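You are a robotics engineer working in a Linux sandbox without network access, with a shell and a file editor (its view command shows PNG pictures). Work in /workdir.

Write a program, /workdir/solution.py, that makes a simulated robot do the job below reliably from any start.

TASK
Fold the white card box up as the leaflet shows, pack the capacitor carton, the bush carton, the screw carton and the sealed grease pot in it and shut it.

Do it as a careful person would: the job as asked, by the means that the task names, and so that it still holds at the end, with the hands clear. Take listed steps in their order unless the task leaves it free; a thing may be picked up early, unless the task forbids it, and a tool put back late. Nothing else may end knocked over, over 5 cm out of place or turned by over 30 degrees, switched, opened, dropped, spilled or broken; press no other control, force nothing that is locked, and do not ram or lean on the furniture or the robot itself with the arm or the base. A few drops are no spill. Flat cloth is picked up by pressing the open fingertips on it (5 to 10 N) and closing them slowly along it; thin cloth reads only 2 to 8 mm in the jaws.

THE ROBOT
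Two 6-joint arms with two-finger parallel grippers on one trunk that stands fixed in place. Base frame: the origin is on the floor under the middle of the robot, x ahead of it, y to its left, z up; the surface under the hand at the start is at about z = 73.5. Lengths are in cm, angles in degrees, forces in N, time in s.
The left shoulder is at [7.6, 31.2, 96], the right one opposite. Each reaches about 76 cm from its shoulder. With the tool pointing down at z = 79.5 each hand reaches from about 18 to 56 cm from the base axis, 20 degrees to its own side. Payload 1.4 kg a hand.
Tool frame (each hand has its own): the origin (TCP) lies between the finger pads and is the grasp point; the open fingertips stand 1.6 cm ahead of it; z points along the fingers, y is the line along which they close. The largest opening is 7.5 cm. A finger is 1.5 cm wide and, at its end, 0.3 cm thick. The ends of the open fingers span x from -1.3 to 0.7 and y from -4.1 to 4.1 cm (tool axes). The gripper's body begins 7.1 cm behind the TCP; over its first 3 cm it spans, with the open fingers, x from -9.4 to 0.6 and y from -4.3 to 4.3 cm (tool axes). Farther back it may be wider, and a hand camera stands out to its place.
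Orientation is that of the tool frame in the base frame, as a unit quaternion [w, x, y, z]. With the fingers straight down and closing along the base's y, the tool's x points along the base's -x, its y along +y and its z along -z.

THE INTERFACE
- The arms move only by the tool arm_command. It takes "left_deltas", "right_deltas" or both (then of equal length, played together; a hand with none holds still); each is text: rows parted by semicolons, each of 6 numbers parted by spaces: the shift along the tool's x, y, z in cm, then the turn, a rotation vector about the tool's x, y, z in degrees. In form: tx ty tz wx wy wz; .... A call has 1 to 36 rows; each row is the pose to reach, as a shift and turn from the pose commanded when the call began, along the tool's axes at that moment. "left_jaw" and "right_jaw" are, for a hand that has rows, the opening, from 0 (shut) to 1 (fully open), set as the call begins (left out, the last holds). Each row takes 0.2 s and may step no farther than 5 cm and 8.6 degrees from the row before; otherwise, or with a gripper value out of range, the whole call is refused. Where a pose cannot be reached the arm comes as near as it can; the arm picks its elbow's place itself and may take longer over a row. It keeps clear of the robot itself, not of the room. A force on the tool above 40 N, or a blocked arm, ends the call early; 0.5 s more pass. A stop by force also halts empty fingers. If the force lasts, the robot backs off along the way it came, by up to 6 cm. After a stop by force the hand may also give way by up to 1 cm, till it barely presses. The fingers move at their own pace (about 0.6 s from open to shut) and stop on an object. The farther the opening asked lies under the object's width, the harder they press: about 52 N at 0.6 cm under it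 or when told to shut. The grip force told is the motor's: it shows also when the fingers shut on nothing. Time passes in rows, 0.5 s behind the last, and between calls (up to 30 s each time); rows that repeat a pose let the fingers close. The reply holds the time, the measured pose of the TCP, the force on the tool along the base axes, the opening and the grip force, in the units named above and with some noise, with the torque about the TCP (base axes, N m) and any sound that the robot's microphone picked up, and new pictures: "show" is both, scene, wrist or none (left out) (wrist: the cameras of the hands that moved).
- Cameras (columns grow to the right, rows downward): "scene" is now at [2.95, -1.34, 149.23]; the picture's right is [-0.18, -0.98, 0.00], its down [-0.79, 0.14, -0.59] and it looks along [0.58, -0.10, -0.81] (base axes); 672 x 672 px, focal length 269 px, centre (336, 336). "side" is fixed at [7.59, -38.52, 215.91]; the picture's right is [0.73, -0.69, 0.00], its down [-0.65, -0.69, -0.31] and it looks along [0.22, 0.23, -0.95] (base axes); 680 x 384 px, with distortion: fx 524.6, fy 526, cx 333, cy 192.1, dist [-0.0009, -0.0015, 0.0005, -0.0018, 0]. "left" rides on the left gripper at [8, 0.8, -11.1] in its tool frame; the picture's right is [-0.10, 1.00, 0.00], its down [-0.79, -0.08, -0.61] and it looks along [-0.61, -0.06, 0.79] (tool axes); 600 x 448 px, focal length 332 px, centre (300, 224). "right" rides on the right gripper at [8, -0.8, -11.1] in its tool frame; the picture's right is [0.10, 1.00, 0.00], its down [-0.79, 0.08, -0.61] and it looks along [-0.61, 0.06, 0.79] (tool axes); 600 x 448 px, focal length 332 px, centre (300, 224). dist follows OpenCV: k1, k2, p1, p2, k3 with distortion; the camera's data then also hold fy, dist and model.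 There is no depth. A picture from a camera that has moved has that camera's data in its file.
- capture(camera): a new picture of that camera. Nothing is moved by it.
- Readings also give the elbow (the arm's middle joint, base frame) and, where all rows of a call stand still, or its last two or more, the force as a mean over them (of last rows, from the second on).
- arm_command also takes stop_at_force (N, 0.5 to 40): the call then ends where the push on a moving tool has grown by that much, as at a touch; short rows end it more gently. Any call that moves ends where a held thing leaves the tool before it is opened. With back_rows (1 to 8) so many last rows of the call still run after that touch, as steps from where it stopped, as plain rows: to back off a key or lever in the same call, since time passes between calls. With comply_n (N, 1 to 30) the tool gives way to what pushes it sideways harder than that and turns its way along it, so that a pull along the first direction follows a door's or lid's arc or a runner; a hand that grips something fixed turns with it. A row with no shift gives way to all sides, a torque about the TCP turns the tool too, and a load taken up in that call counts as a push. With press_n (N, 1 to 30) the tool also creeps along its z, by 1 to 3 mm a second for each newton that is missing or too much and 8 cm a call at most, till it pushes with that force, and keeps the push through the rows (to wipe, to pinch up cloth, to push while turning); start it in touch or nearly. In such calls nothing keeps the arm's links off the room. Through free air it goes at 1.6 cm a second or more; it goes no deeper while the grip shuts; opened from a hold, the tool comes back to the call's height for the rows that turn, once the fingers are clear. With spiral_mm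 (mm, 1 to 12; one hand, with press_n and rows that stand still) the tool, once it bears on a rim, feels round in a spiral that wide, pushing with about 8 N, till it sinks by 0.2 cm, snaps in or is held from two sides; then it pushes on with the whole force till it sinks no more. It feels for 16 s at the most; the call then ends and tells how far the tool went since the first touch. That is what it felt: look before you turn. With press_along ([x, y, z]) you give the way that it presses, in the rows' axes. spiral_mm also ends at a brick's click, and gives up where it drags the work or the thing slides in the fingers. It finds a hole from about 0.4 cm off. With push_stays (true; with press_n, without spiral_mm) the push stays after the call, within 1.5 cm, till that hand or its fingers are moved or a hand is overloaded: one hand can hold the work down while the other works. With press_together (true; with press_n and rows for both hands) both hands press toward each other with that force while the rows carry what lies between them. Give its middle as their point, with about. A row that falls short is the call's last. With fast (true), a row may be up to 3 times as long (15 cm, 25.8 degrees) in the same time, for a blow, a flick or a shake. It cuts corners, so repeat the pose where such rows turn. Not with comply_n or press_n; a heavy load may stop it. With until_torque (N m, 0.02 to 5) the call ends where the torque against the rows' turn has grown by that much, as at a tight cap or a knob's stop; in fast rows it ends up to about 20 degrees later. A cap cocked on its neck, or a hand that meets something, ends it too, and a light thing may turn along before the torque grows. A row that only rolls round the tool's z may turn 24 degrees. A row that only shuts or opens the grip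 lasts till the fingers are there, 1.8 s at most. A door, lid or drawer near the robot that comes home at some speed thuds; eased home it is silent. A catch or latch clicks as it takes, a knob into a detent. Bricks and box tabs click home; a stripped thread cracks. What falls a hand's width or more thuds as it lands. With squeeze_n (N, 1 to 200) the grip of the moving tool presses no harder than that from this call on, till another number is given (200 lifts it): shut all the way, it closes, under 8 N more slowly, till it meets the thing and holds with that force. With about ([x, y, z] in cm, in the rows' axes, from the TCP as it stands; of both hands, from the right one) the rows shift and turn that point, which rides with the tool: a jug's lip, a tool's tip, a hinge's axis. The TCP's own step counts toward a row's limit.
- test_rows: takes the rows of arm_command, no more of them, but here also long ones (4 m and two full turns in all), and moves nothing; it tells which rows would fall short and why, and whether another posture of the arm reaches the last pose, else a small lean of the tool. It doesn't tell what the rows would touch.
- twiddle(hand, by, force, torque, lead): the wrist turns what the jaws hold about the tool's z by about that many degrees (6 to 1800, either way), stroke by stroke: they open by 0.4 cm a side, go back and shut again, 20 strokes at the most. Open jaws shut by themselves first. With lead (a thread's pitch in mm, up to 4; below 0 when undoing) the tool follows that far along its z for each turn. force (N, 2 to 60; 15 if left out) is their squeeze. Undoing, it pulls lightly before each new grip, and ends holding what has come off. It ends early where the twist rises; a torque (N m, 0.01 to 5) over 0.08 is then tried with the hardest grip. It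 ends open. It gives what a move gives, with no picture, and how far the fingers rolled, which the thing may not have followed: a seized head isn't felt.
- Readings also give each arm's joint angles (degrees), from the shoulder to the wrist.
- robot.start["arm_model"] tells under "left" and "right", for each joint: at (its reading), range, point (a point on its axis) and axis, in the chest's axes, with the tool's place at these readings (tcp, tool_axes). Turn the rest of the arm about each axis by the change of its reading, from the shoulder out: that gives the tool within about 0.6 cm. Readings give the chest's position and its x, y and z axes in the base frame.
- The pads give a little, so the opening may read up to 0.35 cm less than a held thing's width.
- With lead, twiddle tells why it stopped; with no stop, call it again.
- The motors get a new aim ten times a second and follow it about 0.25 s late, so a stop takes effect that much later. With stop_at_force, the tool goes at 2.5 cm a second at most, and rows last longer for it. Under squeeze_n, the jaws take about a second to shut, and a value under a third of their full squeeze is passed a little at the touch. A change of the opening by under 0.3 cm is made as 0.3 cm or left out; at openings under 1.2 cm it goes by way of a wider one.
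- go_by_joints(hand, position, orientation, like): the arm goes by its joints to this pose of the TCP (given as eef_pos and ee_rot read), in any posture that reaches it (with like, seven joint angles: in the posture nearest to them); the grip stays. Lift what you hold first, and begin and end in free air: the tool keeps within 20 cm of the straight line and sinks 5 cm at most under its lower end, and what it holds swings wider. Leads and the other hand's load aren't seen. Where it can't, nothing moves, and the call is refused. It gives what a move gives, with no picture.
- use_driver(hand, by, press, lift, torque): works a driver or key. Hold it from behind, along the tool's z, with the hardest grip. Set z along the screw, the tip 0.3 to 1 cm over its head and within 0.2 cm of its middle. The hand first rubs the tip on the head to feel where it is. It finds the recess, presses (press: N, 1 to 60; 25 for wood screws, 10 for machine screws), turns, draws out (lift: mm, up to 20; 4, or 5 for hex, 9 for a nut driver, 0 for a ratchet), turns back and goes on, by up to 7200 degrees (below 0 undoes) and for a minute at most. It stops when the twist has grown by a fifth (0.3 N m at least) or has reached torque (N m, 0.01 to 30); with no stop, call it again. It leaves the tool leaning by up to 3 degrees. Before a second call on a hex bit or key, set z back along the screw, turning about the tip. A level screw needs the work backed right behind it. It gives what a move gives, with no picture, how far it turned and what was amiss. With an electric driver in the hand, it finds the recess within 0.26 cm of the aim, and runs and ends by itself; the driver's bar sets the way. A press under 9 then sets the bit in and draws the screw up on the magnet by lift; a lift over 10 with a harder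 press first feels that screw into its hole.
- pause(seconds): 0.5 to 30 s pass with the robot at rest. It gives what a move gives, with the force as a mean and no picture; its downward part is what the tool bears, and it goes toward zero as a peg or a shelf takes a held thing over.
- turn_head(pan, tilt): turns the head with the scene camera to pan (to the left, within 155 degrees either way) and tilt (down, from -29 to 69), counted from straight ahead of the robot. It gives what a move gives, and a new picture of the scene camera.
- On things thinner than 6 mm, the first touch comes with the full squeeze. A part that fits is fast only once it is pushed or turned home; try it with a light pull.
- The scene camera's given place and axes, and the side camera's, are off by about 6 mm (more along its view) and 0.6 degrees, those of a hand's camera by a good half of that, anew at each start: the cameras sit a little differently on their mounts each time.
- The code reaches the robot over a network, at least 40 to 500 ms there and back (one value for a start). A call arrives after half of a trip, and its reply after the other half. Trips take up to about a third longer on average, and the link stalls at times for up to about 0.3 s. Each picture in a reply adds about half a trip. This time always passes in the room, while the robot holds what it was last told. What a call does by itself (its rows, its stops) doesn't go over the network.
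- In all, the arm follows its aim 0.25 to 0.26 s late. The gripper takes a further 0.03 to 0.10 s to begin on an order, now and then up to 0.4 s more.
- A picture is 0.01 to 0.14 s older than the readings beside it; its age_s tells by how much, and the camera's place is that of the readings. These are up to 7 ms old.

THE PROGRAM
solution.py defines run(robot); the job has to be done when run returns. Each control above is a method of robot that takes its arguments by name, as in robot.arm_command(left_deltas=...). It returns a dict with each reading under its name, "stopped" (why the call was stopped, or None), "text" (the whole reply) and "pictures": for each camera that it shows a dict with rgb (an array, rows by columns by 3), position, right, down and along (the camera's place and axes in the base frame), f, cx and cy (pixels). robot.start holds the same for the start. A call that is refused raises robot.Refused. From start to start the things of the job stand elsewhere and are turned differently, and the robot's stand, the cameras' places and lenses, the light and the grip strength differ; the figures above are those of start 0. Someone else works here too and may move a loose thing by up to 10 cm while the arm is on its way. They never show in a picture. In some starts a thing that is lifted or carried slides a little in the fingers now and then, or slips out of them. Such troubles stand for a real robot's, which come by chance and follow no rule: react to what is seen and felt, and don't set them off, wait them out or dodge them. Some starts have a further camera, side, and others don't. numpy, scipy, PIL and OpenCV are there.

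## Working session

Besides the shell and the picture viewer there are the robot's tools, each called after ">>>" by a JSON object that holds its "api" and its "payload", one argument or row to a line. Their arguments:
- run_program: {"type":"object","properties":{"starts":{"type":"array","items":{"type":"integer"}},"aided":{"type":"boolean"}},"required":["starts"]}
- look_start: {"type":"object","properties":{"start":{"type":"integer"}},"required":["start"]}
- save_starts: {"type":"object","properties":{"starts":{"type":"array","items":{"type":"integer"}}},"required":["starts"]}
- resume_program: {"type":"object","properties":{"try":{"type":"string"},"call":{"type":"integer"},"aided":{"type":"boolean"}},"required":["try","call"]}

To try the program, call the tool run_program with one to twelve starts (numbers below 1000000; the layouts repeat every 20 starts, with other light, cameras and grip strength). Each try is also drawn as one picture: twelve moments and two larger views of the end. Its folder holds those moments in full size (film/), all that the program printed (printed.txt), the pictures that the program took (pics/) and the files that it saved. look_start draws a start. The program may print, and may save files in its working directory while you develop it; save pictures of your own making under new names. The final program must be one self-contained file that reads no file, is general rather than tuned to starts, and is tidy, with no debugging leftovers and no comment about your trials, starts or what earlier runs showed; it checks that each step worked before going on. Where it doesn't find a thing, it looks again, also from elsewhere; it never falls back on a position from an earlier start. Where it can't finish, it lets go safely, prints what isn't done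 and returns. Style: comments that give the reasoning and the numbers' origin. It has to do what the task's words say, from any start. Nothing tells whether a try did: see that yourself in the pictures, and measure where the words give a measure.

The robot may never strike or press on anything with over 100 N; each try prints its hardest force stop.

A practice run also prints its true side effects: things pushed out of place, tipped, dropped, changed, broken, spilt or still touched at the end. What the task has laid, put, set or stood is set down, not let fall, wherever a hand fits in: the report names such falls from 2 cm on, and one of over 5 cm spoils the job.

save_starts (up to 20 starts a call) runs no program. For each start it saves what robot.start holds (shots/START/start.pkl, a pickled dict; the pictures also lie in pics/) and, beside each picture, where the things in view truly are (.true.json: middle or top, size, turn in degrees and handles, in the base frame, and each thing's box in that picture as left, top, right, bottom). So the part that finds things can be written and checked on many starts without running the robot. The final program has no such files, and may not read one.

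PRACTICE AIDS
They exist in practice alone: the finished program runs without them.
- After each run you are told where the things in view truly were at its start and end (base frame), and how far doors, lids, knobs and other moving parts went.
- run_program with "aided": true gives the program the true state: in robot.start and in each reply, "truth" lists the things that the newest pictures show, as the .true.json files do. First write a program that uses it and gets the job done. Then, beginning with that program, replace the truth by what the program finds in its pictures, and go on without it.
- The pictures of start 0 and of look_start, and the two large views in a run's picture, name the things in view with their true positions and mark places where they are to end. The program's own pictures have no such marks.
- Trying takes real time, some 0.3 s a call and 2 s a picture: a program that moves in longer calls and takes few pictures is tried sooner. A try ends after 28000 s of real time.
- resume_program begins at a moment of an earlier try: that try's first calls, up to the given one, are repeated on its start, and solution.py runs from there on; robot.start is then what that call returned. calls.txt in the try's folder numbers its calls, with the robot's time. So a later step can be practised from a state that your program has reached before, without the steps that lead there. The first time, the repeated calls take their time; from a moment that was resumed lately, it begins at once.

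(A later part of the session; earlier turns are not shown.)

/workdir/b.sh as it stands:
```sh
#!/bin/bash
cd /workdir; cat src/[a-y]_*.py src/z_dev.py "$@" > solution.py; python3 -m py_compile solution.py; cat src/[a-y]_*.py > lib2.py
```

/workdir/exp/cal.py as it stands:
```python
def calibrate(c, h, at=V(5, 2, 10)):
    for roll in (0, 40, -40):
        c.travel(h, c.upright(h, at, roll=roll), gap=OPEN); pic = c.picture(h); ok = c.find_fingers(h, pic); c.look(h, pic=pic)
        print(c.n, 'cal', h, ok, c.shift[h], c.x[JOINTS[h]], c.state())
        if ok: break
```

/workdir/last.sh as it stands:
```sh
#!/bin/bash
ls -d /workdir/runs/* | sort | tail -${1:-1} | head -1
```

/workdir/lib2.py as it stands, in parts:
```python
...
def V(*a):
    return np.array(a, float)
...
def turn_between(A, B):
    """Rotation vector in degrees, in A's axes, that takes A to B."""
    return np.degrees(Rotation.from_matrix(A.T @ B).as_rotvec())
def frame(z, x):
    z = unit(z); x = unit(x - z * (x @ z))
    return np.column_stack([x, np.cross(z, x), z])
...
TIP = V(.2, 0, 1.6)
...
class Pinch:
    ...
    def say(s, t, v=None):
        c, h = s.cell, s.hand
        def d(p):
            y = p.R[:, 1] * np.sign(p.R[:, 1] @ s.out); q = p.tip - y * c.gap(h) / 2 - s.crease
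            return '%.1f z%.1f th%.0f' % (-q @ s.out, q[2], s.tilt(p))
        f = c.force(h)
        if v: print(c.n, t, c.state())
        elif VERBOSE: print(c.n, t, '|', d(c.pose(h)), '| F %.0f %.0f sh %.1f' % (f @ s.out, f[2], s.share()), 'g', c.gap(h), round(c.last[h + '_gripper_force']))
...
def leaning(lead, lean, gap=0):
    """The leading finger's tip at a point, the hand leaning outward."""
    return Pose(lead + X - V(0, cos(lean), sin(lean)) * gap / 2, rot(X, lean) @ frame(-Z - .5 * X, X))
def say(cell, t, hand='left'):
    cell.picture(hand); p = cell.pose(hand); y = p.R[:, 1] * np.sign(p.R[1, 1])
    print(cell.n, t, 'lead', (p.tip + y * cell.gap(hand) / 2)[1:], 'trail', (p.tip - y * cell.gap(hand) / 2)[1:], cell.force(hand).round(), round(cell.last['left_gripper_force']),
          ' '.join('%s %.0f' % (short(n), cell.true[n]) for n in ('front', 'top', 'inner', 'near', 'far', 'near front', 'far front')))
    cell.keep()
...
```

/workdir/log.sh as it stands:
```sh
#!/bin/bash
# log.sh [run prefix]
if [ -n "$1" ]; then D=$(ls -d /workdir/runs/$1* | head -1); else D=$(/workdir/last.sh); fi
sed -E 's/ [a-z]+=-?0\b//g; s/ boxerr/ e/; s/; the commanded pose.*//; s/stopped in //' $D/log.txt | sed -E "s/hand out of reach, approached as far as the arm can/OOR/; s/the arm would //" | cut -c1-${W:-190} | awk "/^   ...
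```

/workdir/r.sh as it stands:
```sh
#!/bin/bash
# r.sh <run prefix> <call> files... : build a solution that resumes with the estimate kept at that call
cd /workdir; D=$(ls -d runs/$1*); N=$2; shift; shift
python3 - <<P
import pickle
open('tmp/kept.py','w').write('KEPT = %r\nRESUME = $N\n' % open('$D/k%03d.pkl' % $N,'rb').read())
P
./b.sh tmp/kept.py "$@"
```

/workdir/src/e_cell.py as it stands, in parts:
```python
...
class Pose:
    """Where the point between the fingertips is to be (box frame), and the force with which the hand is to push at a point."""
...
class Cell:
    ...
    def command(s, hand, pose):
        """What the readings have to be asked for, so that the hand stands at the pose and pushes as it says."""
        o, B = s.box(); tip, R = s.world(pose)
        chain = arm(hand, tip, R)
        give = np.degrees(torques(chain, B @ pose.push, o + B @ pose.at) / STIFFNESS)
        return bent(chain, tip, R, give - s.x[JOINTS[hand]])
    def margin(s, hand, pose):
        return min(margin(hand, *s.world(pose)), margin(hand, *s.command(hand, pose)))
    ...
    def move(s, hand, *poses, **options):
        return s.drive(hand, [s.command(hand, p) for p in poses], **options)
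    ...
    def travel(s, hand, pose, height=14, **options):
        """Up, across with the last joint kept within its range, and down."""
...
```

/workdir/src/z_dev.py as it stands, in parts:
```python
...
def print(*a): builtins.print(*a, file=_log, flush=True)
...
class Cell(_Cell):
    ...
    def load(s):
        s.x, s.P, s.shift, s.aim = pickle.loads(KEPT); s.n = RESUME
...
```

>>> {"api": "run_program", "payload": {
  "starts": [5,1,8],
  "aided": true
}}

```text
start 5: the program ran to its end; ended at 533 s after 332 calls; force stops 2, the hardest at 40 N; side effects: kitbox is still touched; kitbox front is still touched; kitbox inner is still touched; picture: runs/061_start5/film.png
truly, at the start (base frame, cm): white card box middle [41.6, -18.5, 73.6], turned -171.0 degrees; capacitor carton middle [58.9, 30.7, 75.8], turned -7.0 degrees; white card box inside top [41.6, -18.7, 73.8], turned -171.0 degrees; bush carton middle [65.2, 24.0, 75.7], turned -7.0 degrees; screw carton middle [57.6, 19.8, 75.6], turned -7.0 degrees; sealed grease pot middle [64.0, 14.0, 75.7], turned -7.0 degrees; white card box right front ear middle [28.1, -9.2, 73.6], turned to -0.0 degrees (shut 90.0, open 0.0); white card box front wall middle [39.8, -7.3, 73.6], turned to -0.0 degrees (shut 90.0, open 0.0); white card box wall top middle [39.3, -4.4, 73.6], turned to -0.0 degrees (shut 90.0, open 0.0); white card box inner wall middle [38.9, -1.5, 73.6], turned to -0.0 degrees (shut 90.0, open 0.0); white card box right side middle [29.9, -20.4, 73.6], turned to 0.0 degrees (shut 90.0, open 0.0); white card box left front ear middle [51.4, -5.6, 73.6], turned to -0.0 degrees (shut 90.0, open 0.0); white card box left side middle [53.2, -16.7, 73.6], turned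 to 0.0 degrees (shut 90.0, open 0.0); white card box right back ear middle [31.7, -31.5, 73.6], turned to 0.0 degrees (shut 90.0, open 0.0); white card box back wall middle [43.3, -29.7, 73.6], turned to -0.0 degrees (shut 90.0, open 0.0); white card box left back ear middle [55.0, -27.8, 73.6], turned to 0.0 degrees (shut 90.0, open 0.0)
truly, at the end (base frame, cm): white card box middle [41.5, -20.2, 73.6], turned 180.0 degrees; capacitor carton middle [58.9, 30.7, 75.8], turned -7.0 degrees; white card box inside top [41.5, -20.3, 73.8], turned 180.0 degrees; bush carton middle [65.2, 24.0, 75.7], turned -7.0 degrees; screw carton middle [57.6, 19.8, 75.6], turned -7.0 degrees; sealed grease pot middle [64.0, 14.0, 75.7], turned -7.0 degrees; white card box inner wall middle [41.6, -14.4, 79.3], turned to 85.9 degrees (shut 90.0, open 0.0); white card box wall top middle [41.6, -11.8, 79.3], turned to 8.7 degrees (shut 90.0, open 0.0); white card box front wall middle [41.6, -11.6, 76.3], turned to 92.2 degrees (shut 90.0, open 0.0); white card box right front ear middle [34.7, -12.6, 76.8], turned to 104.3 degrees (shut 90.0, open 0.0); white card box right back ear middle [34.8, -28.4, 76.8], turned to 91.4 degrees (shut 90.0, open 0.0); white card box right side middle [31.9, -20.1, 76.3], turned to 79.9 degrees (shut 90.0, open 0.0); white card box back wall middle [41.5, -31.5, 73.6], turned to 0.0 degrees (shut 90.0, open 0.0); white card box left front ear middle [48.4, -12.4, 76.8], turned to 101.3 degrees (shut 90.0, open 0.0); white card box left back ear middle [48.3, -28.4, 76.8], turned to 92.2 degrees (shut 90.0, open 0.0); white card box left side middle [51.2, -20.2, 76.3], turned to 79.6 degrees (shut 90.0, open 0.0)
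truly, parts that move: white card box right front ear turns from 90 (shut) to 0 (open) degrees: -0 at the start, -15.7 to 143.8 on the way, 104.3 at the end; white card box front wall turns from 90 (shut) to 0 (open) degrees: -0 at the start, -0.1 to 92.9 on the way, 92.2 at the end; white card box wall top turns from 90 (shut) to 0 (open) degrees: -0 at the start, -0.1 to 16.1 on the way, 8.7 at the end; white card box inner wall turns from 90 (shut) to 0 (open) degrees: -0 at the start, -0.1 to 88.6 on the way, 85.9 at the end; white card box right side turns from 90 (shut) to 0 (open) degrees: 0 at the start, 0 to 143.5 on the way, 79.9 at the end; white card box left front ear turns from 90 (shut) to 0 (open) degrees: -0 at the start, -22.8 to 142.3 on the way, 101.3 at the end; white card box left side turns from 90 (shut) to 0 (open) degrees: 0 at the start, 0 to 144.8 on the way, 79.6 at the end; white card box right back ear turns from 90 (shut) to 0 (open) degrees: 0 at the start, -15.9 to 168 on the way, 91.4 at the end

start 1: the program ran to its end; ended at 514 s after 314 calls; force stops 0; side effects: kitbox is still touched; kitbox front is still touched; kitbox inner is still touched; picture: runs/061_start1/film.png
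truly, at the start (base frame, cm): white card box middle [37.6, -16.0, 73.6], turned 172.0 degrees; capacitor carton middle [46.7, 17.5, 75.8], turned -127.0 degrees; white card box inside top [37.5, -16.1, 73.8], turned 172.0 degrees; bush carton middle [37.7, 15.5, 75.7], turned -127.0 degrees; screw carton middle [38.0, 24.1, 75.6], turned -127.0 degrees; sealed grease pot middle [29.8, 21.5, 75.7], turned -127.0 degrees; white card box right side middle [25.9, -14.3, 73.6], turned to -0.0 degrees (shut 90.0, open 0.0); white card box right front ear middle [27.4, -3.2, 73.6], turned to -0.0 degrees (shut 90.0, open 0.0); white card box front wall middle [39.1, -4.8, 73.6], turned to -0.0 degrees (shut 90.0, open 0.0); white card box wall top middle [39.6, -1.8, 73.6], turned to -0.0 degrees (shut 90.0, open 0.0); white card box inner wall middle [40.0, 1.1, 73.6], turned to -0.0 degrees (shut 90.0, open 0.0); white card box right back ear middle [24.3, -25.5, 73.6], turned to 0.0 degrees (shut 90.0, open 0.0); spares board middle [38.6, 19.2, 74.1], turned -127.0 degrees; white card box back wall middle [36.0, -27.2, 73.6], turned to -0.0 degrees (shut 90.0, open 0.0); white card box left side middle [49.3, -17.6, 73.6], turned to 0.0 degrees (shut 90.0, open 0.0); white card box left front ear middle [50.8, -6.5, 73.6], turned to -0.0 degrees (shut 90.0, open 0.0)
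truly, at the end (base frame, cm): white card box middle [42.9, -19.1, 73.6], turned -177.0 degrees; capacitor carton middle [46.7, 17.5, 75.8], turned -127.0 degrees; white card box inside top [42.9, -19.3, 73.8], turned -177.0 degrees; bush carton middle [37.7, 15.5, 75.7], turned -127.0 degrees; screw carton middle [38.0, 24.1, 75.6], turned -127.0 degrees; sealed grease pot middle [29.8, 21.5, 75.7], turned -127.0 degrees; white card box inner wall middle [42.6, -13.3, 79.2], turned to 91.7 degrees (shut 90.0, open 0.0); white card box wall top middle [42.5, -10.7, 79.3], turned to 5.1 degrees (shut 90.0, open 0.0); white card box front wall middle [42.5, -10.5, 76.3], turned to 91.6 degrees (shut 90.0, open 0.0); white card box right front ear middle [35.8, -11.9, 76.7], turned to 104.9 degrees (shut 90.0, open 0.0); white card box right side middle [33.3, -19.6, 76.3], turned to 80.7 degrees (shut 90.0, open 0.0); white card box right back ear middle [36.6, -27.7, 76.7], turned to 90.9 degrees (shut 90.0, open 0.0); white card box left front ear middle [49.3, -10.9, 76.8], turned to 97.2 degrees (shut 90.0, open 0.0); white card box back wall middle [43.4, -30.4, 73.6], turned to 0.0 degrees (shut 90.0, open 0.0); white card box left back ear middle [50.0, -27.1, 76.8], turned to 91.0 degrees (shut 90.0, open 0.0); white card box left side middle [52.5, -18.7, 76.3], turned to 79.6 degrees (shut 90.0, open 0.0)
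truly, parts that move: white card box right side turns from 90 (shut) to 0 (open) degrees: -0 at the start, -0 to 143.4 on the way, 80.7 at the end; white card box right front ear turns from 90 (shut) to 0 (open) degrees: -0 at the start, -14.5 to 141.5 on the way, 104.9 at the end; white card box front wall turns from 90 (shut) to 0 (open) degrees: -0 at the start, -0.1 to 92 on the way, 91.6 at the end; white card box wall top turns from 90 (shut) to 0 (open) degrees: -0 at the start, -1.6 to 12.2 on the way, 5.1 at the end; white card box inner wall turns from 90 (shut) to 0 (open) degrees: -0 at the start, -0 to 108.5 on the way, 91.7 at the end; white card box right back ear turns from 90 (shut) to 0 (open) degrees: 0 at the start, -14.6 to 168.8 on the way, 90.9 at the end; white card box back wall turns from 90 (shut) to 0 (open) degrees: -0 at the start, -0.2 to 0.1 on the way, 0 at the end; white card box left side turns from 90 (shut) to 0 (open) degrees: 0 at the start, 0 to 147.1 on the way, 79.6 at the end

start 8: the program crashed; ended at 505 s after 321 calls; force stops 0; side effects: kitbox front is still touched; kitbox inner is still touched; picture: runs/061_start8/film.png
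truly, at the start (base frame, cm): white card box middle [40.6, -18.4, 73.6], turned -178.0 degrees; capacitor carton middle [55.3, 15.7, 75.8], turned -123.0 degrees; white card box inside top [40.6, -18.6, 73.8], turned -178.0 degrees; bush carton middle [46.4, 13.2, 75.7], turned -123.0 degrees; screw carton middle [46.1, 21.8, 75.6], turned -123.0 degrees; sealed grease pot middle [38.1, 18.7, 75.7], turned -123.0 degrees; white card box right front ear middle [28.4, -7.6, 73.6], turned to -0.0 degrees (shut 90.0, open 0.0); white card box right side middle [28.8, -18.9, 73.6], turned to -0.0 degrees (shut 90.0, open 0.0); white card box front wall middle [40.2, -7.1, 73.6], turned to -0.0 degrees (shut 90.0, open 0.0); white card box wall top middle [40.1, -4.1, 73.6], turned to -0.0 degrees (shut 90.0, open 0.0); white card box inner wall middle [40.0, -1.2, 73.6], turned to -0.0 degrees (shut 90.0, open 0.0); white card box right back ear middle [29.2, -30.1, 73.6], turned to 0.0 degrees (shut 90.0, open 0.0); white card box back wall middle [41.0, -29.8, 73.6], turned to -0.0 degrees (shut 90.0, open 0.0); white card box left front ear middle [52.0, -6.8, 73.6], turned to -0.0 degrees (shut 90.0, open 0.0); white card box left side middle [52.4, -18.0, 73.6], turned to 0.0 degrees (shut 90.0, open 0.0); white card box right lid wing middle [30.6, -41.3, 73.6], turned to 0.0 degrees (shut 90.0, open 0.0)
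truly, at the end (base frame, cm): white card box middle [41.0, -20.0, 73.6], turned 179.0 degrees; capacitor carton middle [55.3, 15.7, 75.8], turned -123.0 degrees; white card box inside top [41.0, -20.2, 73.8], turned 179.0 degrees; bush carton middle [46.4, 13.2, 75.7], turned -123.0 degrees; screw carton middle [46.1, 21.8, 75.6], turned -123.0 degrees; sealed grease pot middle [38.1, 18.7, 75.7], turned -123.0 degrees; white card box front wall middle [41.2, -11.4, 76.3], turned to 90.5 degrees (shut 90.0, open 0.0); white card box inner wall middle [41.2, -12.0, 76.7], turned to 119.1 degrees (shut 90.0, open 0.0); white card box wall top middle [41.2, -11.7, 79.1], turned to 60.4 degrees (shut 90.0, open 0.0); white card box right front ear middle [34.9, -11.6, 76.4], turned to 90.0 degrees (shut 90.0, open 0.0); white card box left front ear middle [47.5, -11.8, 76.4], turned to 90.0 degrees (shut 90.0, open 0.0); white card box right side middle [31.8, -19.8, 76.3], turned to 87.9 degrees (shut 90.0, open 0.0); white card box right back ear middle [34.6, -28.2, 76.4], turned to 89.7 degrees (shut 90.0, open 0.0); white card box left side middle [50.3, -20.2, 76.3], turned to 87.9 degrees (shut 90.0, open 0.0); white card box left back ear middle [47.2, -28.3, 76.4], turned to 92.6 degrees (shut 90.0, open 0.0); white card box back wall middle [40.8, -31.3, 73.6], turned to -0.0 degrees (shut 90.0, open 0.0)
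truly, parts that move: white card box right front ear turns from 90 (shut) to 0 (open) degrees: -0 at the start, -18 to 145.1 on the way, 90 at the end; white card box right side turns from 90 (shut) to 0 (open) degrees: -0 at the start, -0 to 144.6 on the way, 87.9 at the end; white card box front wall turns from 90 (shut) to 0 (open) degrees: -0 at the start, -0.1 to 91.5 on the way, 90.5 at the end; white card box wall top turns from 90 (shut) to 0 (open) degrees: -0 at the start, -1.5 to 60.4 on the way, 60.4 at the end; white card box inner wall turns from 90 (shut) to 0 (open) degrees: -0 at the start, -0 to 122 on the way, 119.1 at the end; white card box right back ear turns from 90 (shut) to 0 (open) degrees: 0 at the start, -18.2 to 165.2 on the way, 89.7 at the end; white card box back wall turns from 90 (shut) to 0 (open) degrees: -0 at the start, -0.3 to 1.1 on the way, -0 at the end; white card box left front ear turns from 90 (shut) to 0 (open) degrees: -0 at the start, -29.4 to 144.9 on the way, 90 at the end
Traceback (most recent call last):
  File "solution.py", line 778, in run
    roll_front(c)
    ~~~~~~~~~~^^^
  File "solution.py", line 694, in roll_front
    cell.travel('right', Pose(ridge.tip + V(0, 1, 2.5), ridge.R), height=9); say(cell, 'over')
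    ~~~~~~~~~~~^^^^^^^^^^^^^^^^^^^^^^^^^^^^^^^^^^^^^^^^^^^^^^^^^^^^^^^^^^^^
  File "solution.py", line 331, in travel
    raise Trouble('the %s hand cannot get to where it is needed' % hand)
<run_path>.Trouble: the right hand cannot get to where it is needed
```

```bash
cd /workdir; for s in 5 1 8; do echo == $s; W=200 ./log.sh 061_start$s | grep -v drag | tail -n 42 | head -60; done
```

```text
== 5
100 near ok +1 (32, 41) 2.2 [near -1/0 ff 0/-8 fb 0/-8] e 0.2 0.1 -0.2 m110
112 near ok +1 (30, 42) 2.4 [near 3/4 ff 0/-8 fb 0/-8] e 0.2 0.0 -0.1 m108
124 near ok +1 (20, 39) 3.0 [near 14/16 ff 0/-8 fb 0/-8] e 0.1 0.0 0.2 m93
132 near ok +1 (39, 42) 1.5 [near 27/27 ff 0/-8 fb 0/-8] e 0.3 -0.0 0.2 m118
141 near ok +1 (42, 42) 1.6 [near 34/35 ff 0/-8 fb 0/-8] e 0.3 -0.0 0.2 m124
150 near ok +1 (43, 43) 1.5 [near 45/45 ff 0/-8 fb 0/-8] e 0.2 -0.0 0.1 m125
161 near ok +1 (37, 38) 2.5 [near 69/68 ff 0/-8 fb 0/-8] e 0.2 -0.0 0.3 m103
175 near ok +1 (34, 34) 1.5 [near 82/82 ff 0/-8 fb 0/-8] e 0.1 -0.0 0.1 m105
179 carry near 3 0.25 [0.68 1.82 0.6 ]
183 place [-1.52 -2.26 13.89] left [0.18 0.18 0.38] True [near 84/82 far 82/84 ff 0/-8 fb 0/-8] e 0.1 -0.1 -0.4 m142
187 pin left [ 2.03 -4.19 18.9 ] [ 2.52 -7.64 -0.24]
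191 swept [4.29 1.83 1.5 ] [nb -0/116 ff 0/-8 fb 0/-8] e 0.0 -0.4 -0.4 m114
199 swept [4.59 1.24 0.3 ] [near 83/76 far 82/86 ff 0/-8 fb 0/114] e 0.1 -0.5 -0.4 m91
211 pin left [ 1.45 -6.69 19.1 ] [  3.45 -18.29  -0.37]
215 swept [-3.36 -3.15 -0.9 ] [near 77/87 nf 0/144 far 82/78 ff 0/-8 fb 88/92] e 0.1 -0.0 -0.8 m81
220 swept [6.59 0.97 2.1 ] [ff 0/142 fb 88/92] e 0.1 0.0 -0.6 m84
227 near back ok +3 (10, 14) 0.9 [nb 93/92] e 0.3 -0.1 -0.4 m160
228 near front ok +1 (9, 9) 2.6 [nf 74/72] e 0.3 -0.1 -0.6 m162
229 far back ok +1 (12, 15) 0.6 [fb 93/92] e 0.3 -0.1 -0.5 m165
232 far front ok +3 (26, 26) 0.6 [ff 73/72] e 0.4 -0.1 -0.7 m112
[near 80/80 nf 74/72 nb 92/92 far 82/83 ff 73/72 fb 92/92] e 0.4 -0.1 -0.7 m112
241 inner ok +1 (43, 43) 2.5 [inner 8/10] e 0.4 0.0 -0.5 m142
249 inner ok +1 (41, 41) 3.1 [inner 15/16] e 0.4 0.1 -0.5 m134
257 inner ok +1 (57, 57) 1.9 [inner 21/22] e 0.5 -0.2 -0.6 m84
265 inner ok +1 (56, 56) 1.7 [inner 26/27] e 0.5 -0.2 -0.5 m82
274 inner ok +1 (57, 57) 1.5 [inner 34/36] e 0.5 -0.2 -0.5 m81
283 inner ok +1 (57, 57) 1.2 [inner 47/48] e 0.4 -0.2 -0.4 m83
287 pin right [-0.71  5.5  23.2 ] [3.25 2.25 0.16]
290 hover lead [-19.16   6.89] trail [-20.92   5.25] [ 2. -0.  2.] 0 front 0 top 4 inner 48 near 80 far 83 nf 72 ff 72
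293 grasp lead [-16.15   1.69] trail [-16.31   1.54] [ 3. -3.  3.] 30 front -0 top 4 inner 47 near 80 far 83 nf 72 ff 72
296 24 [-0.  0.  3.] 52 lead [-14.83   4.77] trail [-15.03   4.69] [-0. -1. -3.] 30 front 23 top 5 inner 48 near 80 far 83 nf 72 ff 72
299 48 [-1.  1.  2.] 47 lead [-12.81   6.98] trail [-13.03   6.97] [ 5. -6. -2.] 30 front 46 top 5 inner 42 near 77 far 78 nf 75 ff 76
303 73 [-1.  3.  2.] 40 lead [-10.78   8.19] trail [-11.03   8.18] [ 2. -7. -2.] 30 front 68 top 2 inner 22 near 75 far 77 nf 82 ff 83
305 73 [-2.  4.  1.] 40 lead [-10.54   8.28] trail [-10.79   8.27] [ 2. -8. -3.] 30 front 70 top 2 inner 19 near 75 far 77 nf 83 ff 84
307 back lead [-13.87   5.78] trail [-14.09   5.76] [-3.  3.  0.] 30 front 33 top 4 inner 53 near 75 far 77 nf 72 ff 72
309 let go lead [-12.56  11.69] trail [-15.57  11.44] [ 1. -0. -2.] 0 front 33 top 4 inner 48 near 75 far 77 nf 72 ff 72
311 open lead [-16.88   7.2 ] trail [-20.76   3.98] [-1.  0.  4.] 0 front 33 top 4 inner 48 near 75 far 77 nf 72 ff 72
316 (76, 7, 71) [-0.  1. -1.] lead [-6.37  8.06] trail [-10.22   4.8 ] [ 2. -3.  2.] 0 front 77 top 9 inner 75 near 74 far 75 nf 85 ff 85
320 81 88 gap 4.9 [-0. -1. -2.] lead [-5.28  7.25] trail [-9.5   4.49] [ 3. -3.  3.] 0 front 84 top 10 inner 80 near 74 far 75 nf 91 ff 88
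324 83 100 gap 4.9 [ 0. -3. -5.] lead [-4.82  6.38] trail [-9.12  4.27] [1. 1. 8.] 3 front 92 top 8 inner 82 near 76 far 77 nf 104 ff 100
328 84 112 gap 4.5 [-0. -5. -9.] lead [-5.05  5.54] trail [-9.34  4.06] [ 5. -5. 19.] 2 front 93 top 12 inner 89 near 78 far 78 nf 105 ff 102
332 85 124 gap 4.0 [ -1.  -4. -12.] lead [-5.45  4.67] trail [-9.54  3.81] [ 4. -4. 26.] 10 front 92 top 9 inner 94 near 80 far 80 nf 104 ff 101
== 1
96 near ok +1 (39, 39) 2.1 [near 14/15 ff 0/-6 fb 0/-6] e -1.0 -0.8 -1.9 m138
104 near ok +1 (41, 41) 1.5 [near 27/26 ff 0/-6 fb 0/-6] e -1.2 -0.9 -2.0 m121
113 near ok +1 (41, 41) 1.4 [near 35/35 ff 0/-6 fb 0/-6] e -1.2 -1.0 -2.2 m123
122 near ok +1 (42, 42) 1.3 [near 44/44 ff 0/-6 fb 0/-6] e -1.1 -1.1 -2.3 m124
131 near ok +1 (35, 35) 2.5 [near 60/60 ff 0/-6 fb 0/-6] e -1.1 -1.1 -2.2 m129
141 near ok +1 (34, 34) 1.8 [near 68/68 ff 0/-6 fb 0/-6] e -1.0 -1.0 -2.1 m128
   ! 152 row 3 (right hand): the held thing left the tool
156 near ok +1 (26, 27) 1.5 [near 82/82 ff 0/-6 fb 0/-6] e -1.2 -0.9 -1.7 m118
160 carry near 3 0.23 [1.68 1.41 0.6 ]
164 place [-2.68 -1.35 15.67] left [-0.09 -0.1   0.34] True [near 82/82 far 84/84 ff 0/-6 fb 0/-6] e -1.1 -1.0 -2.3 m156
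167 pin left [-1.9  -0.71 17.8 ] [ 2.34 -7.58 -0.09]
171 swept [-2.11  1.39 -0.4 ] [near 82/87 nb 0/116 ff 0/-6 fb 0/-6] e -1.2 -1.2 -2.3 m119
179 swept [ 1.09  2.21 -1.  ] [near 81/77 ff 0/-6 fb 0/113] e -1.0 -1.3 -2.3 m109
189 pin left [ 3.52 -4.18 17.3 ] [  3.22 -18.36  -0.19]
193 swept [-4.75 -5.15 -2.1 ] [near 76/90 nf 0/142 far 84/79 ff 0/-6 fb 88/91] e -1.2 -1.0 -2.5 m83
198 swept [-0.39 -1.7  -0.3 ] [near 76/82 far 83/88 ff 0/145 fb 88/91] e -1.1 -0.9 -2.5 m62
205 near back ok +3 (15, 16) 0.7 [near 76/82 nb 91/91] e -1.1 -1.1 -2.1 m149
208 near front ok +3 (17, 17) 0.8 [nf 71/71] e -1.1 -1.0 -2.3 m115
211 far back ok +3 (16, 17) 0.8 [fb 91/91] e -1.1 -1.1 -2.2 m131
212 far front ok +1 (14, 15) 1.1 [ff 74/74] e -1.1 -1.1 -2.1 m130
[near 81/82 nf 71/71 nb 91/91 far 85/85 ff 74/74 fb 91/91] e -1.1 -1.1 -2.1 m130
222 inner ok +1 (38, 38) 2.7 [inner 10/12] e -1.2 -1.0 -2.0 m139
230 inner ok +1 (35, 35) 3.2 [inner 19/23] e -1.2 -1.0 -1.9 m143
238 inner ok +1 (56, 56) 1.7 [inner 30/31] e -1.2 -1.1 -2.0 m81
247 inner ok +1 (56, 56) 1.5 [inner 38/39] e -1.2 -1.1 -2.0 m82
256 inner ok +1 (56, 56) 1.3 [inner 44/45] e -1.2 -1.1 -1.9 m83
265 inner ok +1 (56, 57) 1.1 [inner 53/54] e -1.1 -1.0 -1.9 m83
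269 pin right [-3.09  2.31 19.4 ] [3.28 1.64 0.2 ]
272 hover lead [-18.43   7.44] trail [-20.38   6.  ] [0. 0. 3.] 0 front 0 top 1 inner 54 near 82 far 85 nf 71 ff 74
275 grasp lead [-15.79   1.87] trail [-15.98   1.73] [ 2. -1.  1.] 32 front 0 top 1 inner 53 near 82 far 85 nf 71 ff 74
278 24 [ 0. -0.  3.] 51 lead [-14.49   4.86] trail [-14.72   4.81] [ 5. -5. -2.] 32 front 26 top 2 inner 51 near 82 far 85 nf 71 ff 74
281 48 [0. 1. 3.] 49 lead [-12.82   6.77] trail [-13.05   6.76] [ 1. -5. -4.] 32 front 46 top 2 inner 42 near 77 far 80 nf 75 ff 77
285 73 [0. 3. 3.] 42 lead [-10.79   8.07] trail [-11.02   8.07] [ 1. -5. -5.] 32 front 68 top -1 inner 21 near 75 far 78 nf 82 ff 84
287 73 [0. 3. 3.] 42 lead [-10.48   8.16] trail [-10.71   8.15] [ 4. -8. -3.] 32 front 72 top -2 inner 17 near 75 far 78 nf 84 ff 85
289 back lead [-13.87   5.8 ] trail [-14.1    5.79] [-2.  3.  0.] 32 front 35 top 0 inner 50 near 75 far 78 nf 71 ff 74
291 let go lead [-12.61  11.61] trail [-15.64  11.35] [ 0.  0. -3.] 0 front 35 top 0 inner 51 near 75 far 78 nf 71 ff 74
293 open lead [-16.95   7.02] trail [-20.81   3.8 ] [-1.  1.  2.] 0 front 35 top 0 inner 51 near 75 far 78 nf 71 ff 74
298 (76, 7, 71) [ 1.  1. -0.] lead [-6.39  7.92] trail [-10.24   4.68] [ 2. -5.  3.] 1 front 74 top 6 inner 82 near 74 far 76 nf 84 ff 85
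302 81 88 gap 4.9 [ 2. -0. -2.] lead [-5.23  7.26] trail [-9.46  4.45] [ 4. -4.  5.] 2 front 84 top 5 inner 83 near 74 far 76 nf 91 ff 88
306 83 100 gap 4.9 [ 2. -3. -5.] lead [-4.74  6.38] trail [-9.07  4.23] [ 2. -2.  9.] 3 front 92 top 4 inner 84 near 76 far 77 nf 104 ff 97
310 84 112 gap 4.5 [ 2. -5. -8.] lead [-4.84  5.57] trail [-9.19  4.06] [ 3. -4. 20.] 3 front 92 top 8 inner 91 near 78 far 78 nf 106 ff 98
314 85 124 gap 4.0 [  1.  -4. -11.] lead [-5.41  4.7 ] trail [-9.61  3.82] [ 4. -0. 26.] 12 front 92 top 5 inner 97 near 81 far 80 nf 105 ff 97
== 8
160 swept [3.09 0.94 0.7 ] [near 82/77 ff 0/-9 fb 0/112] e 0.3 -0.2 0.3 m100
169 pin left [ 0.74 -2.89 16.3 ] [  3.4  -18.45  -0.26]
173 swept [-3.06 -3.05 -1.3 ] [near 76/90 nf 0/145 far 86/79 ff 0/-9 fb 88/93] e 0.1 0.2 0.2 m68
178 swept [ 1.42 -1.28  1.9 ] [near 77/82 far 86/92 ff 0/145 fb 88/93] e 0.1 0.3 0.2 m78
185 near back ok +3 (15, 15) 0.8 [nb 90/90] e 0.2 0.3 0.2 m200
186 near front ok +1 (8, 11) 1.1 [nf 74/73] e 0.3 0.4 0.2 m201
187 far back ok +1 (16, 18) 0.5 [fb 93/93] e 0.3 0.4 0.2 m200
190 far front ok +3 (25, 26) 0.6 [ff 74/73] e 0.3 0.4 0.2 m117
[near 82/82 nf 74/73 nb 90/90 far 86/86 ff 74/73 fb 93/93] e 0.3 0.4 0.2 m117
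200 inner ok +1 (44, 44) 2.6 [inner 9/10] e 0.3 0.5 0.3 m151
208 inner ok +1 (40, 40) 3.1 [inner 17/18] e 0.3 0.4 0.3 m140
216 inner ok +1 (58, 58) 1.8 [inner 24/26] e 0.4 0.2 0.2 m88
224 inner ok +1 (58, 58) 1.6 [inner 33/34] e 0.4 0.2 0.2 m88
233 inner ok +1 (58, 58) 1.3 [inner 41/42] e 0.4 0.3 0.4 m88
242 inner ok +1 (57, 58) 1.2 [inner 50/50] e 0.4 0.2 0.4 m88
246 pin right [ 0.65  5.71 25.5 ] [3.54 2.27 0.1 ]
249 hover lead [-18.21   7.18] trail [-20.05   5.65] [ 0. -1.  3.] 0 front 0 top 1 inner 50 near 82 far 86 nf 73 ff 73
252 grasp lead [-16.08   1.97] trail [-16.27   1.82] [ 5. -3.  3.] 32 front -0 top 1 inner 51 near 82 far 86 nf 73 ff 73
255 24 [0. 0. 2.] 53 lead [-14.61   4.93] trail [-14.84   4.87] [ 2. -3. -2.] 33 front 25 top 2 inner 49 near 82 far 85 nf 73 ff 73
258 48 [-0.  1.  2.] 50 lead [-12.89   6.76] trail [-13.13   6.75] [ 2. -6. -4.] 33 front 45 top 2 inner 44 near 79 far 80 nf 76 ff 77
262 73 [-0.  3.  2.] 44 lead [-10.74   8.1 ] trail [-10.98   8.1 ] [ 2. -8. -2.] 32 front 68 top -1 inner 22 near 76 far 78 nf 83 ff 84
264 73 [-0.  4.  2.] 44 lead [-10.53   8.18] trail [-10.77   8.17] [-0. -4. -2.] 33 front 70 top -2 inner 20 near 76 far 78 nf 84 ff 84
266 back lead [-13.89   5.86] trail [-14.13   5.84] [-3.  3. -0.] 33 front 34 top 1 inner 52 near 76 far 78 nf 73 ff 73
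268 let go lead [-12.67  11.42] trail [-15.69  11.17] [ 0. -0. -3.] 0 front 34 top 1 inner 50 near 76 far 78 nf 73 ff 73
270 open lead [-16.88   7.52] trail [-20.73   4.29] [0. 1. 1.] 0 front 34 top 1 inner 50 near 76 far 78 nf 73 ff 73
279 (76, 7, 71) [-0.  3. -3.] lead [-6.44  8.11] trail [-10.3    4.88] [-0. -3.  2.] 0 front 75 top 6 inner 79 near 75 far 77 nf 85 ff 85
283 81 88 gap 4.9 [-0.  2. -6.] lead [-5.35  7.34] trail [-9.54  4.53] [ 2. -3.  4.] 1 front 84 top 6 inner 82 near 75 far 77 nf 88 ff 88
287 83 100 gap 4.9 [ 0. -0. -9.] lead [-4.88  6.45] trail [-9.18  4.3 ] [-1.  2.  7.] 4 front 90 top 4 inner 86 near 76 far 77 nf 99 ff 94
291 84 112 gap 4.5 [  0.  -2. -12.] lead [-4.95  5.59] trail [-9.25  4.08] [ 1. -2. 15.] 3 front 91 top 7 inner 92 near 79 far 78 nf 101 ff 96
295 85 124 gap 4.0 [ -1.  -2. -14.] lead [-5.36  4.76] trail [-9.49  3.88] [ 3. -2. 24.] 12 front 91 top 4 inner 100 near 81 far 80 nf 99 ff 94
   ! 298 row 2 (left hand): the held thing left the tool
299 86 137 gap 3.3 [ -0.  -1. -14.] lead [-5.85  3.55] trail [-9.07  3.14] [ 0. -1.  2.] 9 front 90 top 20 inner 135 near 84 far 84 nf 90 ff 90
   ! 302 row 2 (left hand): the held thing left the tool
303 88 158 gap 2.3 [  1.   1. -12.] lead [-6.86  1.54] trail [-9.14  1.49] [ 0. -1.  1.] 2 front 90 top 42 inner 162 near 87 far 87 nf 90 ff 90
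307 shut lead [-8.03  1.31] trail [-8.86  1.31] [ 4. -5.  2.] 41 front 90 top 58 inner 179 near 88 far 88 nf 90 ff 90
309 light lead [-8.25  1.77] trail [-9.12  1.78] [-4.  5. -3.] 22 front 90 top 59 inner 179 near 88 far 88 nf 90 ff 90
311 down lead [-8.47  0.91] trail [-9.34  0.92] [-2.  2. 16.] 23 front 90 top 59 inner 179 near 88 far 88 nf 90 ff 90
313 down lead [-8.44  0.85] trail [-9.31  0.86] [-2.  2. 21.] 22 front 90 top 60 inner 180 near 88 far 88 nf 90 ff 90
315 down lead [-8.57  0.7 ] trail [-9.44  0.71] [ 0.  2. 23.] 23 front 90 top 60 inner 180 near 88 far 88 nf 90 ff 90
317 down lead [-8.56  0.62] trail [-9.43  0.64] [ 3. -2. 24.] 23 front 90 top 60 inner 180 near 88 far 88 nf 90 ff 90
319 rest lead [-8.35  1.14] trail [-9.23  1.15] [ 3. -5.  6.] 17 front 90 top 60 inner 180 near 88 far 88 nf 90 ff 90
   ! 321  ['right OOR: row 6 (row 6: meet the other arm; short by 0.9 cm and 7.0 degrees)']
```

```bash
cd /workdir; cat exp/p6.py; ls runs/061_start8 | head -50 | tr '\n' ' '; ls runs/061_start8/k3*
```

```text
def run(robot):
    c = Cell(robot); c.from_truth(); c.x[BOX] = 42, -20, 178; UP = 5 * Z
    def test(hand, pose):
        tip, R = c.aim[hand]; t, Q = c.world(pose)
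        row = ' '.join('%.3f' % v for v in (*(R.T @ (t - Q @ TIP - tip) + TIP), *turn_between(R, Q)))
        return robot.test_rows(**{hand + '_deltas': row})['text']
    def ear(out, a, z, gap=4, slant=.36):
        return Pose(out * (9.4 - 4.3 * sin(a) - gap / 2) - Y * (8.33 + 4.3 * cos(a) + slant * max(3.5 - z, 0)) + Z * z + UP, frame(-Z - slant * Y, Y))
    first = True
    for out, pins in ((-X, [(V(6.5, -17.8, T), -Z + .3 * Y - .1 * X, -Y), (V(7, -18, T), -Z + .35 * Y - .35 * X, -Y), (V(7, -18, T), -Z + .6 * Y - .2 * X, -Y), (V(7, -18, T), -Z + .7 * Y, X), (V(7, -18, T), -Z + .6 * Y - .2 * X, X - Y),
                            (V(7, -18, T), -Z + .8 * Y, X - Y), (V(3, -18, T), -Z + .9 * Y, X)]),
                      (X, [(V(-6.5, -17.8, T), -Z + .5 * Y, X), (V(-5, -18, T), -Z + .8 * Y, X), (V(3, -18, T), -Z + .9 * Y, X)])):
        for at, z, x in pins:
            c.travel('right', c.upright('right', V(0, 14, 14)), gap=4)
            pin = Pose(at + UP, frame(z, x)); m = c.margin('left', Pose(at, pin.R, -17 * Z))
            ok = c.travel('left', pin, gap=0)
            p = ear(out, 30, 7.5); ok2 = c.travel('right', Pose(p.tip + 8 * Y, p.R))
            res = []
            for a, h in ((0, 1.1), (50, 1.1), (118, 1.1), (40, 7.5)):
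                p = ear(out, a, h); d = unit((pin.tip - p.tip) * (1, 1, 0)); t = test('right', Pose(p.tip + 12 * d, p.R))
                if first: print(t); first = False
                import re
                k = re.search(r'short by ([\d.]+)', t); res.append(('%.1f' % (12 - float(k.group(1))) if k else '>12') + ('' if 'other arm' in t else '?'))
            print(at, z, x, 'margin %.0f' % m, ok, ok2, res)
calls.txt film film.png k002.pkl k010.pkl k013.pkl k016.pkl k024.pkl k026.pkl k034.pkl k043.pkl k054.pkl k068.pkl k070.pkl k076.pkl k078.pkl k086.pkl k094.pkl k103.pkl k112.pkl k123.pkl k137.pkl k139.pkl k145.pkl k150.pkl k158.pkl k171.pkl k176.pkl k183.pkl k185.pkl k186.pkl k187.pkl k188.pkl k190.pkl k192.pkl k200.pkl k208.pkl k216.pkl k224.pkl k233.pkl k242.pkl k244.pkl k246.pkl k248.pkl k249.pkl k252.pkl k255.pkl k258.pkl k262.pkl k264.pkl runs/061_start8/k303.pkl
runs/061_start8/k307.pkl
runs/061_start8/k309.pkl
runs/061_start8/k311.pkl
runs/061_start8/k313.pkl
runs/061_start8/k315.pkl
runs/061_start8/k317.pkl
runs/061_start8/k319.pkl
```

View /workdir/runs/061_start8/film.png

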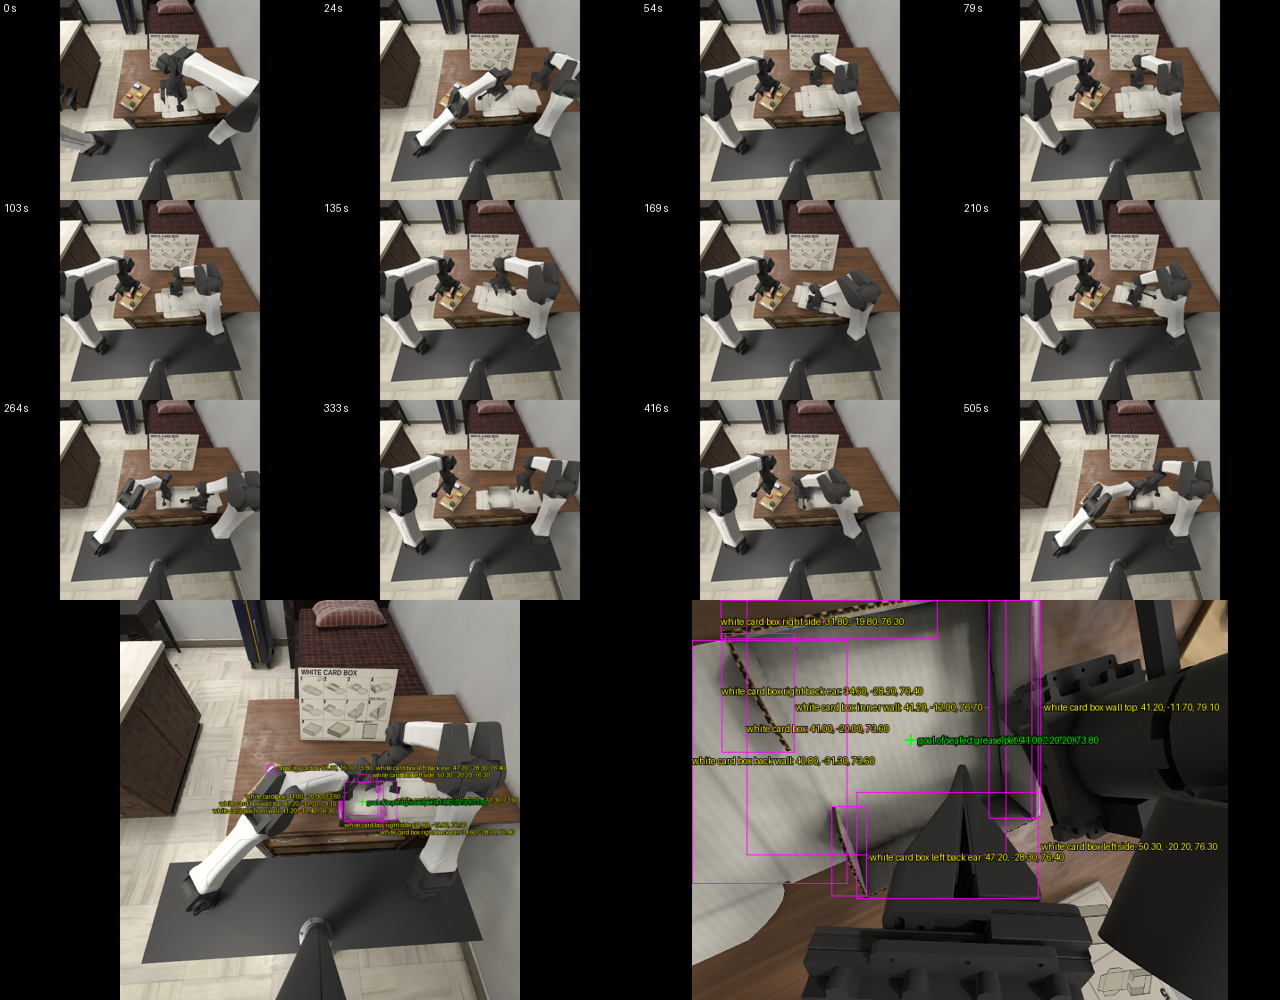

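```bash
cd /workdir; cat > exp/q1.py <<'E'
import re
def test(c, hand, *poses):
    tip, R = c.aim[hand]; rows = []
    for pose in poses:
        t, Q = c.command(hand, pose)
        rows.append(' '.join('%.3f' % v for v in (*(R.T @ (t - Q @ TIP - tip) + TIP), *turn_between(R, Q))))
    return c.robot.test_rows(**{hand + '_deltas': '; '.join(rows)})['text']
def run(robot):
    c = Cell(robot); c.load(); c.allow = 6
    p = leaning(V(5.5, -8.3, 2.2), 0)
    c.move('left', *[leaning(V(0, -8.1, 2.2), 0, .6)] * 3, gap=1.3, squeeze_n=30)
    c.move('left', leaning(V(5.5, -8.1, 2.2), 0, .6), step=1); say(c, 'slid')
    c.move('left', p, p, p, gap=0, squeeze_n=16); say(c, 'clamp')
    c.move('right', Pose(V(3.3, 1.5, 2), c.pose('right').R), step=1)
    c.travel('right', Pose(V(-6.5, 0, 10), frame(-Z - .4 * Y, X - Y)), height=9)
    best = None
    for z, x in ((-Z - .3 * Y, -Y), (-Z - .3 * Y + .15 * X, -Y), (-Z - .3 * Y + .3 * X, -Y), (-Z - .5 * Y + .15 * X, -Y), (-Z - .5 * Y, X - Y), (-Z - .3 * Y + .3 * X, X), (-Z - .6 * Y + .2 * X, X), (-Z - .6 * Y + .2 * X, Y)):
        ridge = Pose(V(-6.8, -8.3, 6), frame(z, x))
        t = test(c, 'right', Pose(ridge.tip + V(0, 2, 2), ridge.R), Pose(ridge.tip - Z, ridge.R), Pose(ridge.tip + 6 * X, ridge.R))
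        print(z, x, '%.0f' % c.margin('right', ridge), t[:260].replace('\n', ' '))
        if best is None and not re.search(r'rows? [12]', t): best = ridge
    ridge = best
    c.travel('right', Pose(ridge.tip + V(0, 1, 2.5), ridge.R), height=9); say(c, 'over', 'right')
    c.move('right', Pose(ridge.tip + Z, ridge.R), Pose(ridge.tip, ridge.R, -4 * Z), step=.6)
    for force in (10, 15, 20, 25, 30, 35):
        ok = c.move('right', *[Pose(ridge.tip - Z * force / 60, ridge.R, -Z * force)] * 2); print(c.pose('right').tip, c.force('right')); say(c, 'press')
        if not ok: break
    c.move('right', Pose(ridge.tip + 3 * Z, ridge.R)); say(c, 'off')
    c.move('left', p, p, p, gap=3); say(c, 'open')
E
./r.sh 061_start8 319 exp/cal.py exp/q1.py
```

```text
(no output)
```

>>> {"api": "resume_program", "payload": {
  "try": "061_start8",
  "call": 319,
  "aided": true
}}

```text
start 8: the program ran to its end; ended at 528 s after 34 calls; force stops 0; side effects: kitbox front is still touched; kitbox inner is still touched; picture: runs/062_start8/film.png
truly, at the start (base frame, cm): white card box middle [40.6, -18.4, 73.6], turned -178.0 degrees; capacitor carton middle [55.3, 15.7, 75.8], turned -123.0 degrees; white card box inside top [40.6, -18.6, 73.8], turned -178.0 degrees; bush carton middle [46.4, 13.2, 75.7], turned -123.0 degrees; screw carton middle [46.1, 21.8, 75.6], turned -123.0 degrees; sealed grease pot middle [38.1, 18.7, 75.7], turned -123.0 degrees; white card box right front ear middle [28.4, -7.6, 73.6], turned to -0.0 degrees (shut 90.0, open 0.0); white card box right side middle [28.8, -18.9, 73.6], turned to -0.0 degrees (shut 90.0, open 0.0); white card box front wall middle [40.2, -7.1, 73.6], turned to -0.0 degrees (shut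 90.0, open 0.0); white card box wall top middle [40.1, -4.1, 73.6], turned to -0.0 degrees (shut 90.0, open 0.0); white card box inner wall middle [40.0, -1.2, 73.6], turned to -0.0 degrees (shut 90.0, open 0.0); white card box right back ear middle [29.2, -30.1, 73.6], turned to 0.0 degrees (shut 90.0, open 0.0); white card box back wall middle [41.0, -29.8, 73.6], turned to -0.0 degrees (shut 90.0, open 0.0); white card box left front ear middle [52.0, -6.8, 73.6], turned to -0.0 degrees (shut 90.0, open 0.0); white card box left side middle [52.4, -18.0, 73.6], turned to 0.0 degrees (shut 90.0, open 0.0); white card box right lid wing middle [30.6, -41.3, 73.6], turned to 0.0 degrees (shut 90.0, open 0.0)
truly, at the end (base frame, cm): white card box middle [35.2, -19.1, 73.7], turned 177.0 degrees; capacitor carton middle [55.3, 15.7, 75.8], turned -123.0 degrees; white card box inside top [35.2, -19.2, 73.8], turned 177.0 degrees; bush carton middle [46.4, 13.2, 75.7], turned -123.0 degrees; screw carton middle [46.1, 21.8, 75.6], turned -123.0 degrees; sealed grease pot middle [38.1, 18.7, 75.7], turned -123.0 degrees; white card box inner wall middle [35.6, -11.9, 77.1], turned to 107.9 degrees (shut 90.0, open 0.0); white card box front wall middle [35.7, -10.4, 76.3], turned to 88.7 degrees (shut 90.0, open 0.0); white card box wall top middle [35.6, -10.6, 79.2], turned to 47.2 degrees (shut 90.0, open 0.0); white card box right front ear middle [29.3, -10.4, 76.4], turned to 89.5 degrees (shut 90.0, open 0.0); white card box left front ear middle [41.9, -11.0, 76.4], turned to 89.5 degrees (shut 90.0, open 0.0); white card box left side middle [44.5, -19.5, 76.3], turned to 87.9 degrees (shut 90.0, open 0.0); white card box right side middle [26.0, -18.6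, 76.3], turned to 87.7 degrees (shut 90.0, open 0.0); white card box right back ear middle [28.5, -27.1, 76.4], turned to 89.4 degrees (shut 90.0, open 0.0); white card box left back ear middle [41.2, -28.3, 76.4], turned to 78.3 degrees (shut 90.0, open 0.0); white card box back wall middle [34.7, -30.4, 73.6], turned to 0.0 degrees (shut 90.0, open 0.0)
truly, parts that move: white card box right front ear turns from 90 (shut) to 0 (open) degrees: -0 at the start, -18 to 145.1 on the way, 89.5 at the end; white card box right side turns from 90 (shut) to 0 (open) degrees: -0 at the start, -0 to 144.6 on the way, 87.7 at the end; white card box front wall turns from 90 (shut) to 0 (open) degrees: -0 at the start, -0.1 to 91.5 on the way, 88.7 at the end; white card box wall top turns from 90 (shut) to 0 (open) degrees: -0 at the start, -1.5 to 60.4 on the way, 47.2 at the end; white card box inner wall turns from 90 (shut) to 0 (open) degrees: -0 at the start, -0 to 122 on the way, 107.9 at the end; white card box right back ear turns from 90 (shut) to 0 (open) degrees: 0 at the start, -18.2 to 165.2 on the way, 89.4 at the end; white card box back wall turns from 90 (shut) to 0 (open) degrees: -0 at the start, -0.3 to 2.6 on the way, 0 at the end; white card box left front ear turns from 90 (shut) to 0 (open) degrees: -0 at the start, -29.4 to 144.9 on the way, 89.5 at the end
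```

```bash
cd /workdir; W=330 ./log.sh 062_start8 | head -60
```

```text
322 slid lead [-8.01  1.99] trail [-9.4  2. ] [-8.  8. -0.] 6 front 90 top 56 inner 177 near 88 far 88 nf 90 ff 90
324 clamp lead [-8.42  1.99] trail [-9.42  2.01] [ 4. -9.  0.] 15 front 90 top 58 inner 179 near 88 far 88 nf 90 ff 90
[-0.  -0.3 -1. ] [-0. -1. -0.] 15 every row is in reach
[ 0.15 -0.3  -1.  ] [-0. -1. -0.] 15 every row is in reach
[ 0.3 -0.3 -1. ] [-0. -1. -0.] 12 every row is in reach
[ 0.15 -0.5  -1.  ] [-0. -1. -0.] 18 every row is in reach
[-0.  -0.5 -1. ] [ 1. -1.  0.] 40 right hand would fall short: row 3 (row 3: meet the other arm; short by 1.1 cm and 0.0 degrees; no clear posture reaches the last pose from here; it does with the tool turned by [-11.0, 9.0, 4.0] degrees about the base axes)
[ 0.3 -0.3 -1. ] [1. 0. 0.] -24 right hand would fall short: row 1, 2, 3 (row 1: joint 4 at its end (1 is at the shoulder); short by 2.3 cm and 14.0 degrees; no clear posture reaches the last pose from here; it does with the tool turned by [-14.0, -1.0, 4.0] degrees about the base axes)
[ 0.2 -0.6 -1. ] [1. 0. 0.] 16 every row is in reach
[ 0.2 -0.6 -1. ] [0. 1. 0.] 25 every row is in reach
328 over lead [-7.38  8.49] trail [-7.38  8.49] [7. 2. 1.] 32 front 90 top 60 inner 180 near 88 far 88 nf 90 ff 90
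[-6.01 -7.36  4.36] [-1.52  0.56 -1.5 ]
331 press lead [-8.29  1.92] trail [-9.14  1.93] [-1.  3. -1.] 32 front 90 top 60 inner 180 near 88 far 88 nf 90 ff 90
[-5.69 -6.73  3.59] [6.65 1.69 1.6 ]
333 press lead [-8.29  1.93] trail [-9.14  1.94] [-0.  2. -1.] 32 front 90 top 60 inner 180 near 88 far 88 nf 90 ff 90
[-5.26 -6.14  2.76] [-0.6  -0.12 -0.5 ]
335 press lead [-8.29  1.93] trail [-9.14  1.94] [-1.  1. -1.] 32 front 90 top 60 inner 180 near 88 far 88 nf 90 ff 90
[-4.82 -5.61  2.17] [ 0.62 -0.68  2.  ]
337 press lead [-8.29  1.93] trail [-9.14  1.94] [-1.  1. -1.] 32 front 90 top 60 inner 180 near 88 far 88 nf 90 ff 90
[-4.52 -5.12  1.42] [-1.12  0.57 -0.3 ]
339 press lead [-8.26  1.92] trail [-9.11  1.93] [-1.  2. -0.] 32 front 90 top 60 inner 180 near 88 far 88 nf 90 ff 90
[-4.36 -4.47  0.93] [-1.49 -0.24  2.5 ]
341 press lead [-8.24  1.87] trail [-9.09  1.87] [ 2. -3. -1.] 32 front 90 top 60 inner 180 near 88 far 88 nf 90 ff 90
343 off lead [-8.23  1.88] trail [-9.08  1.88] [ 1. -2. -1.] 32 front 90 top 60 inner 180 near 88 far 88 nf 90 ff 90
345 open lead [-7.18  1.95] trail [-10.     1.97] [0. 0. 1.] 2 front 89 top 47 inner 155 near 88 far 88 nf 90 ff 90
```

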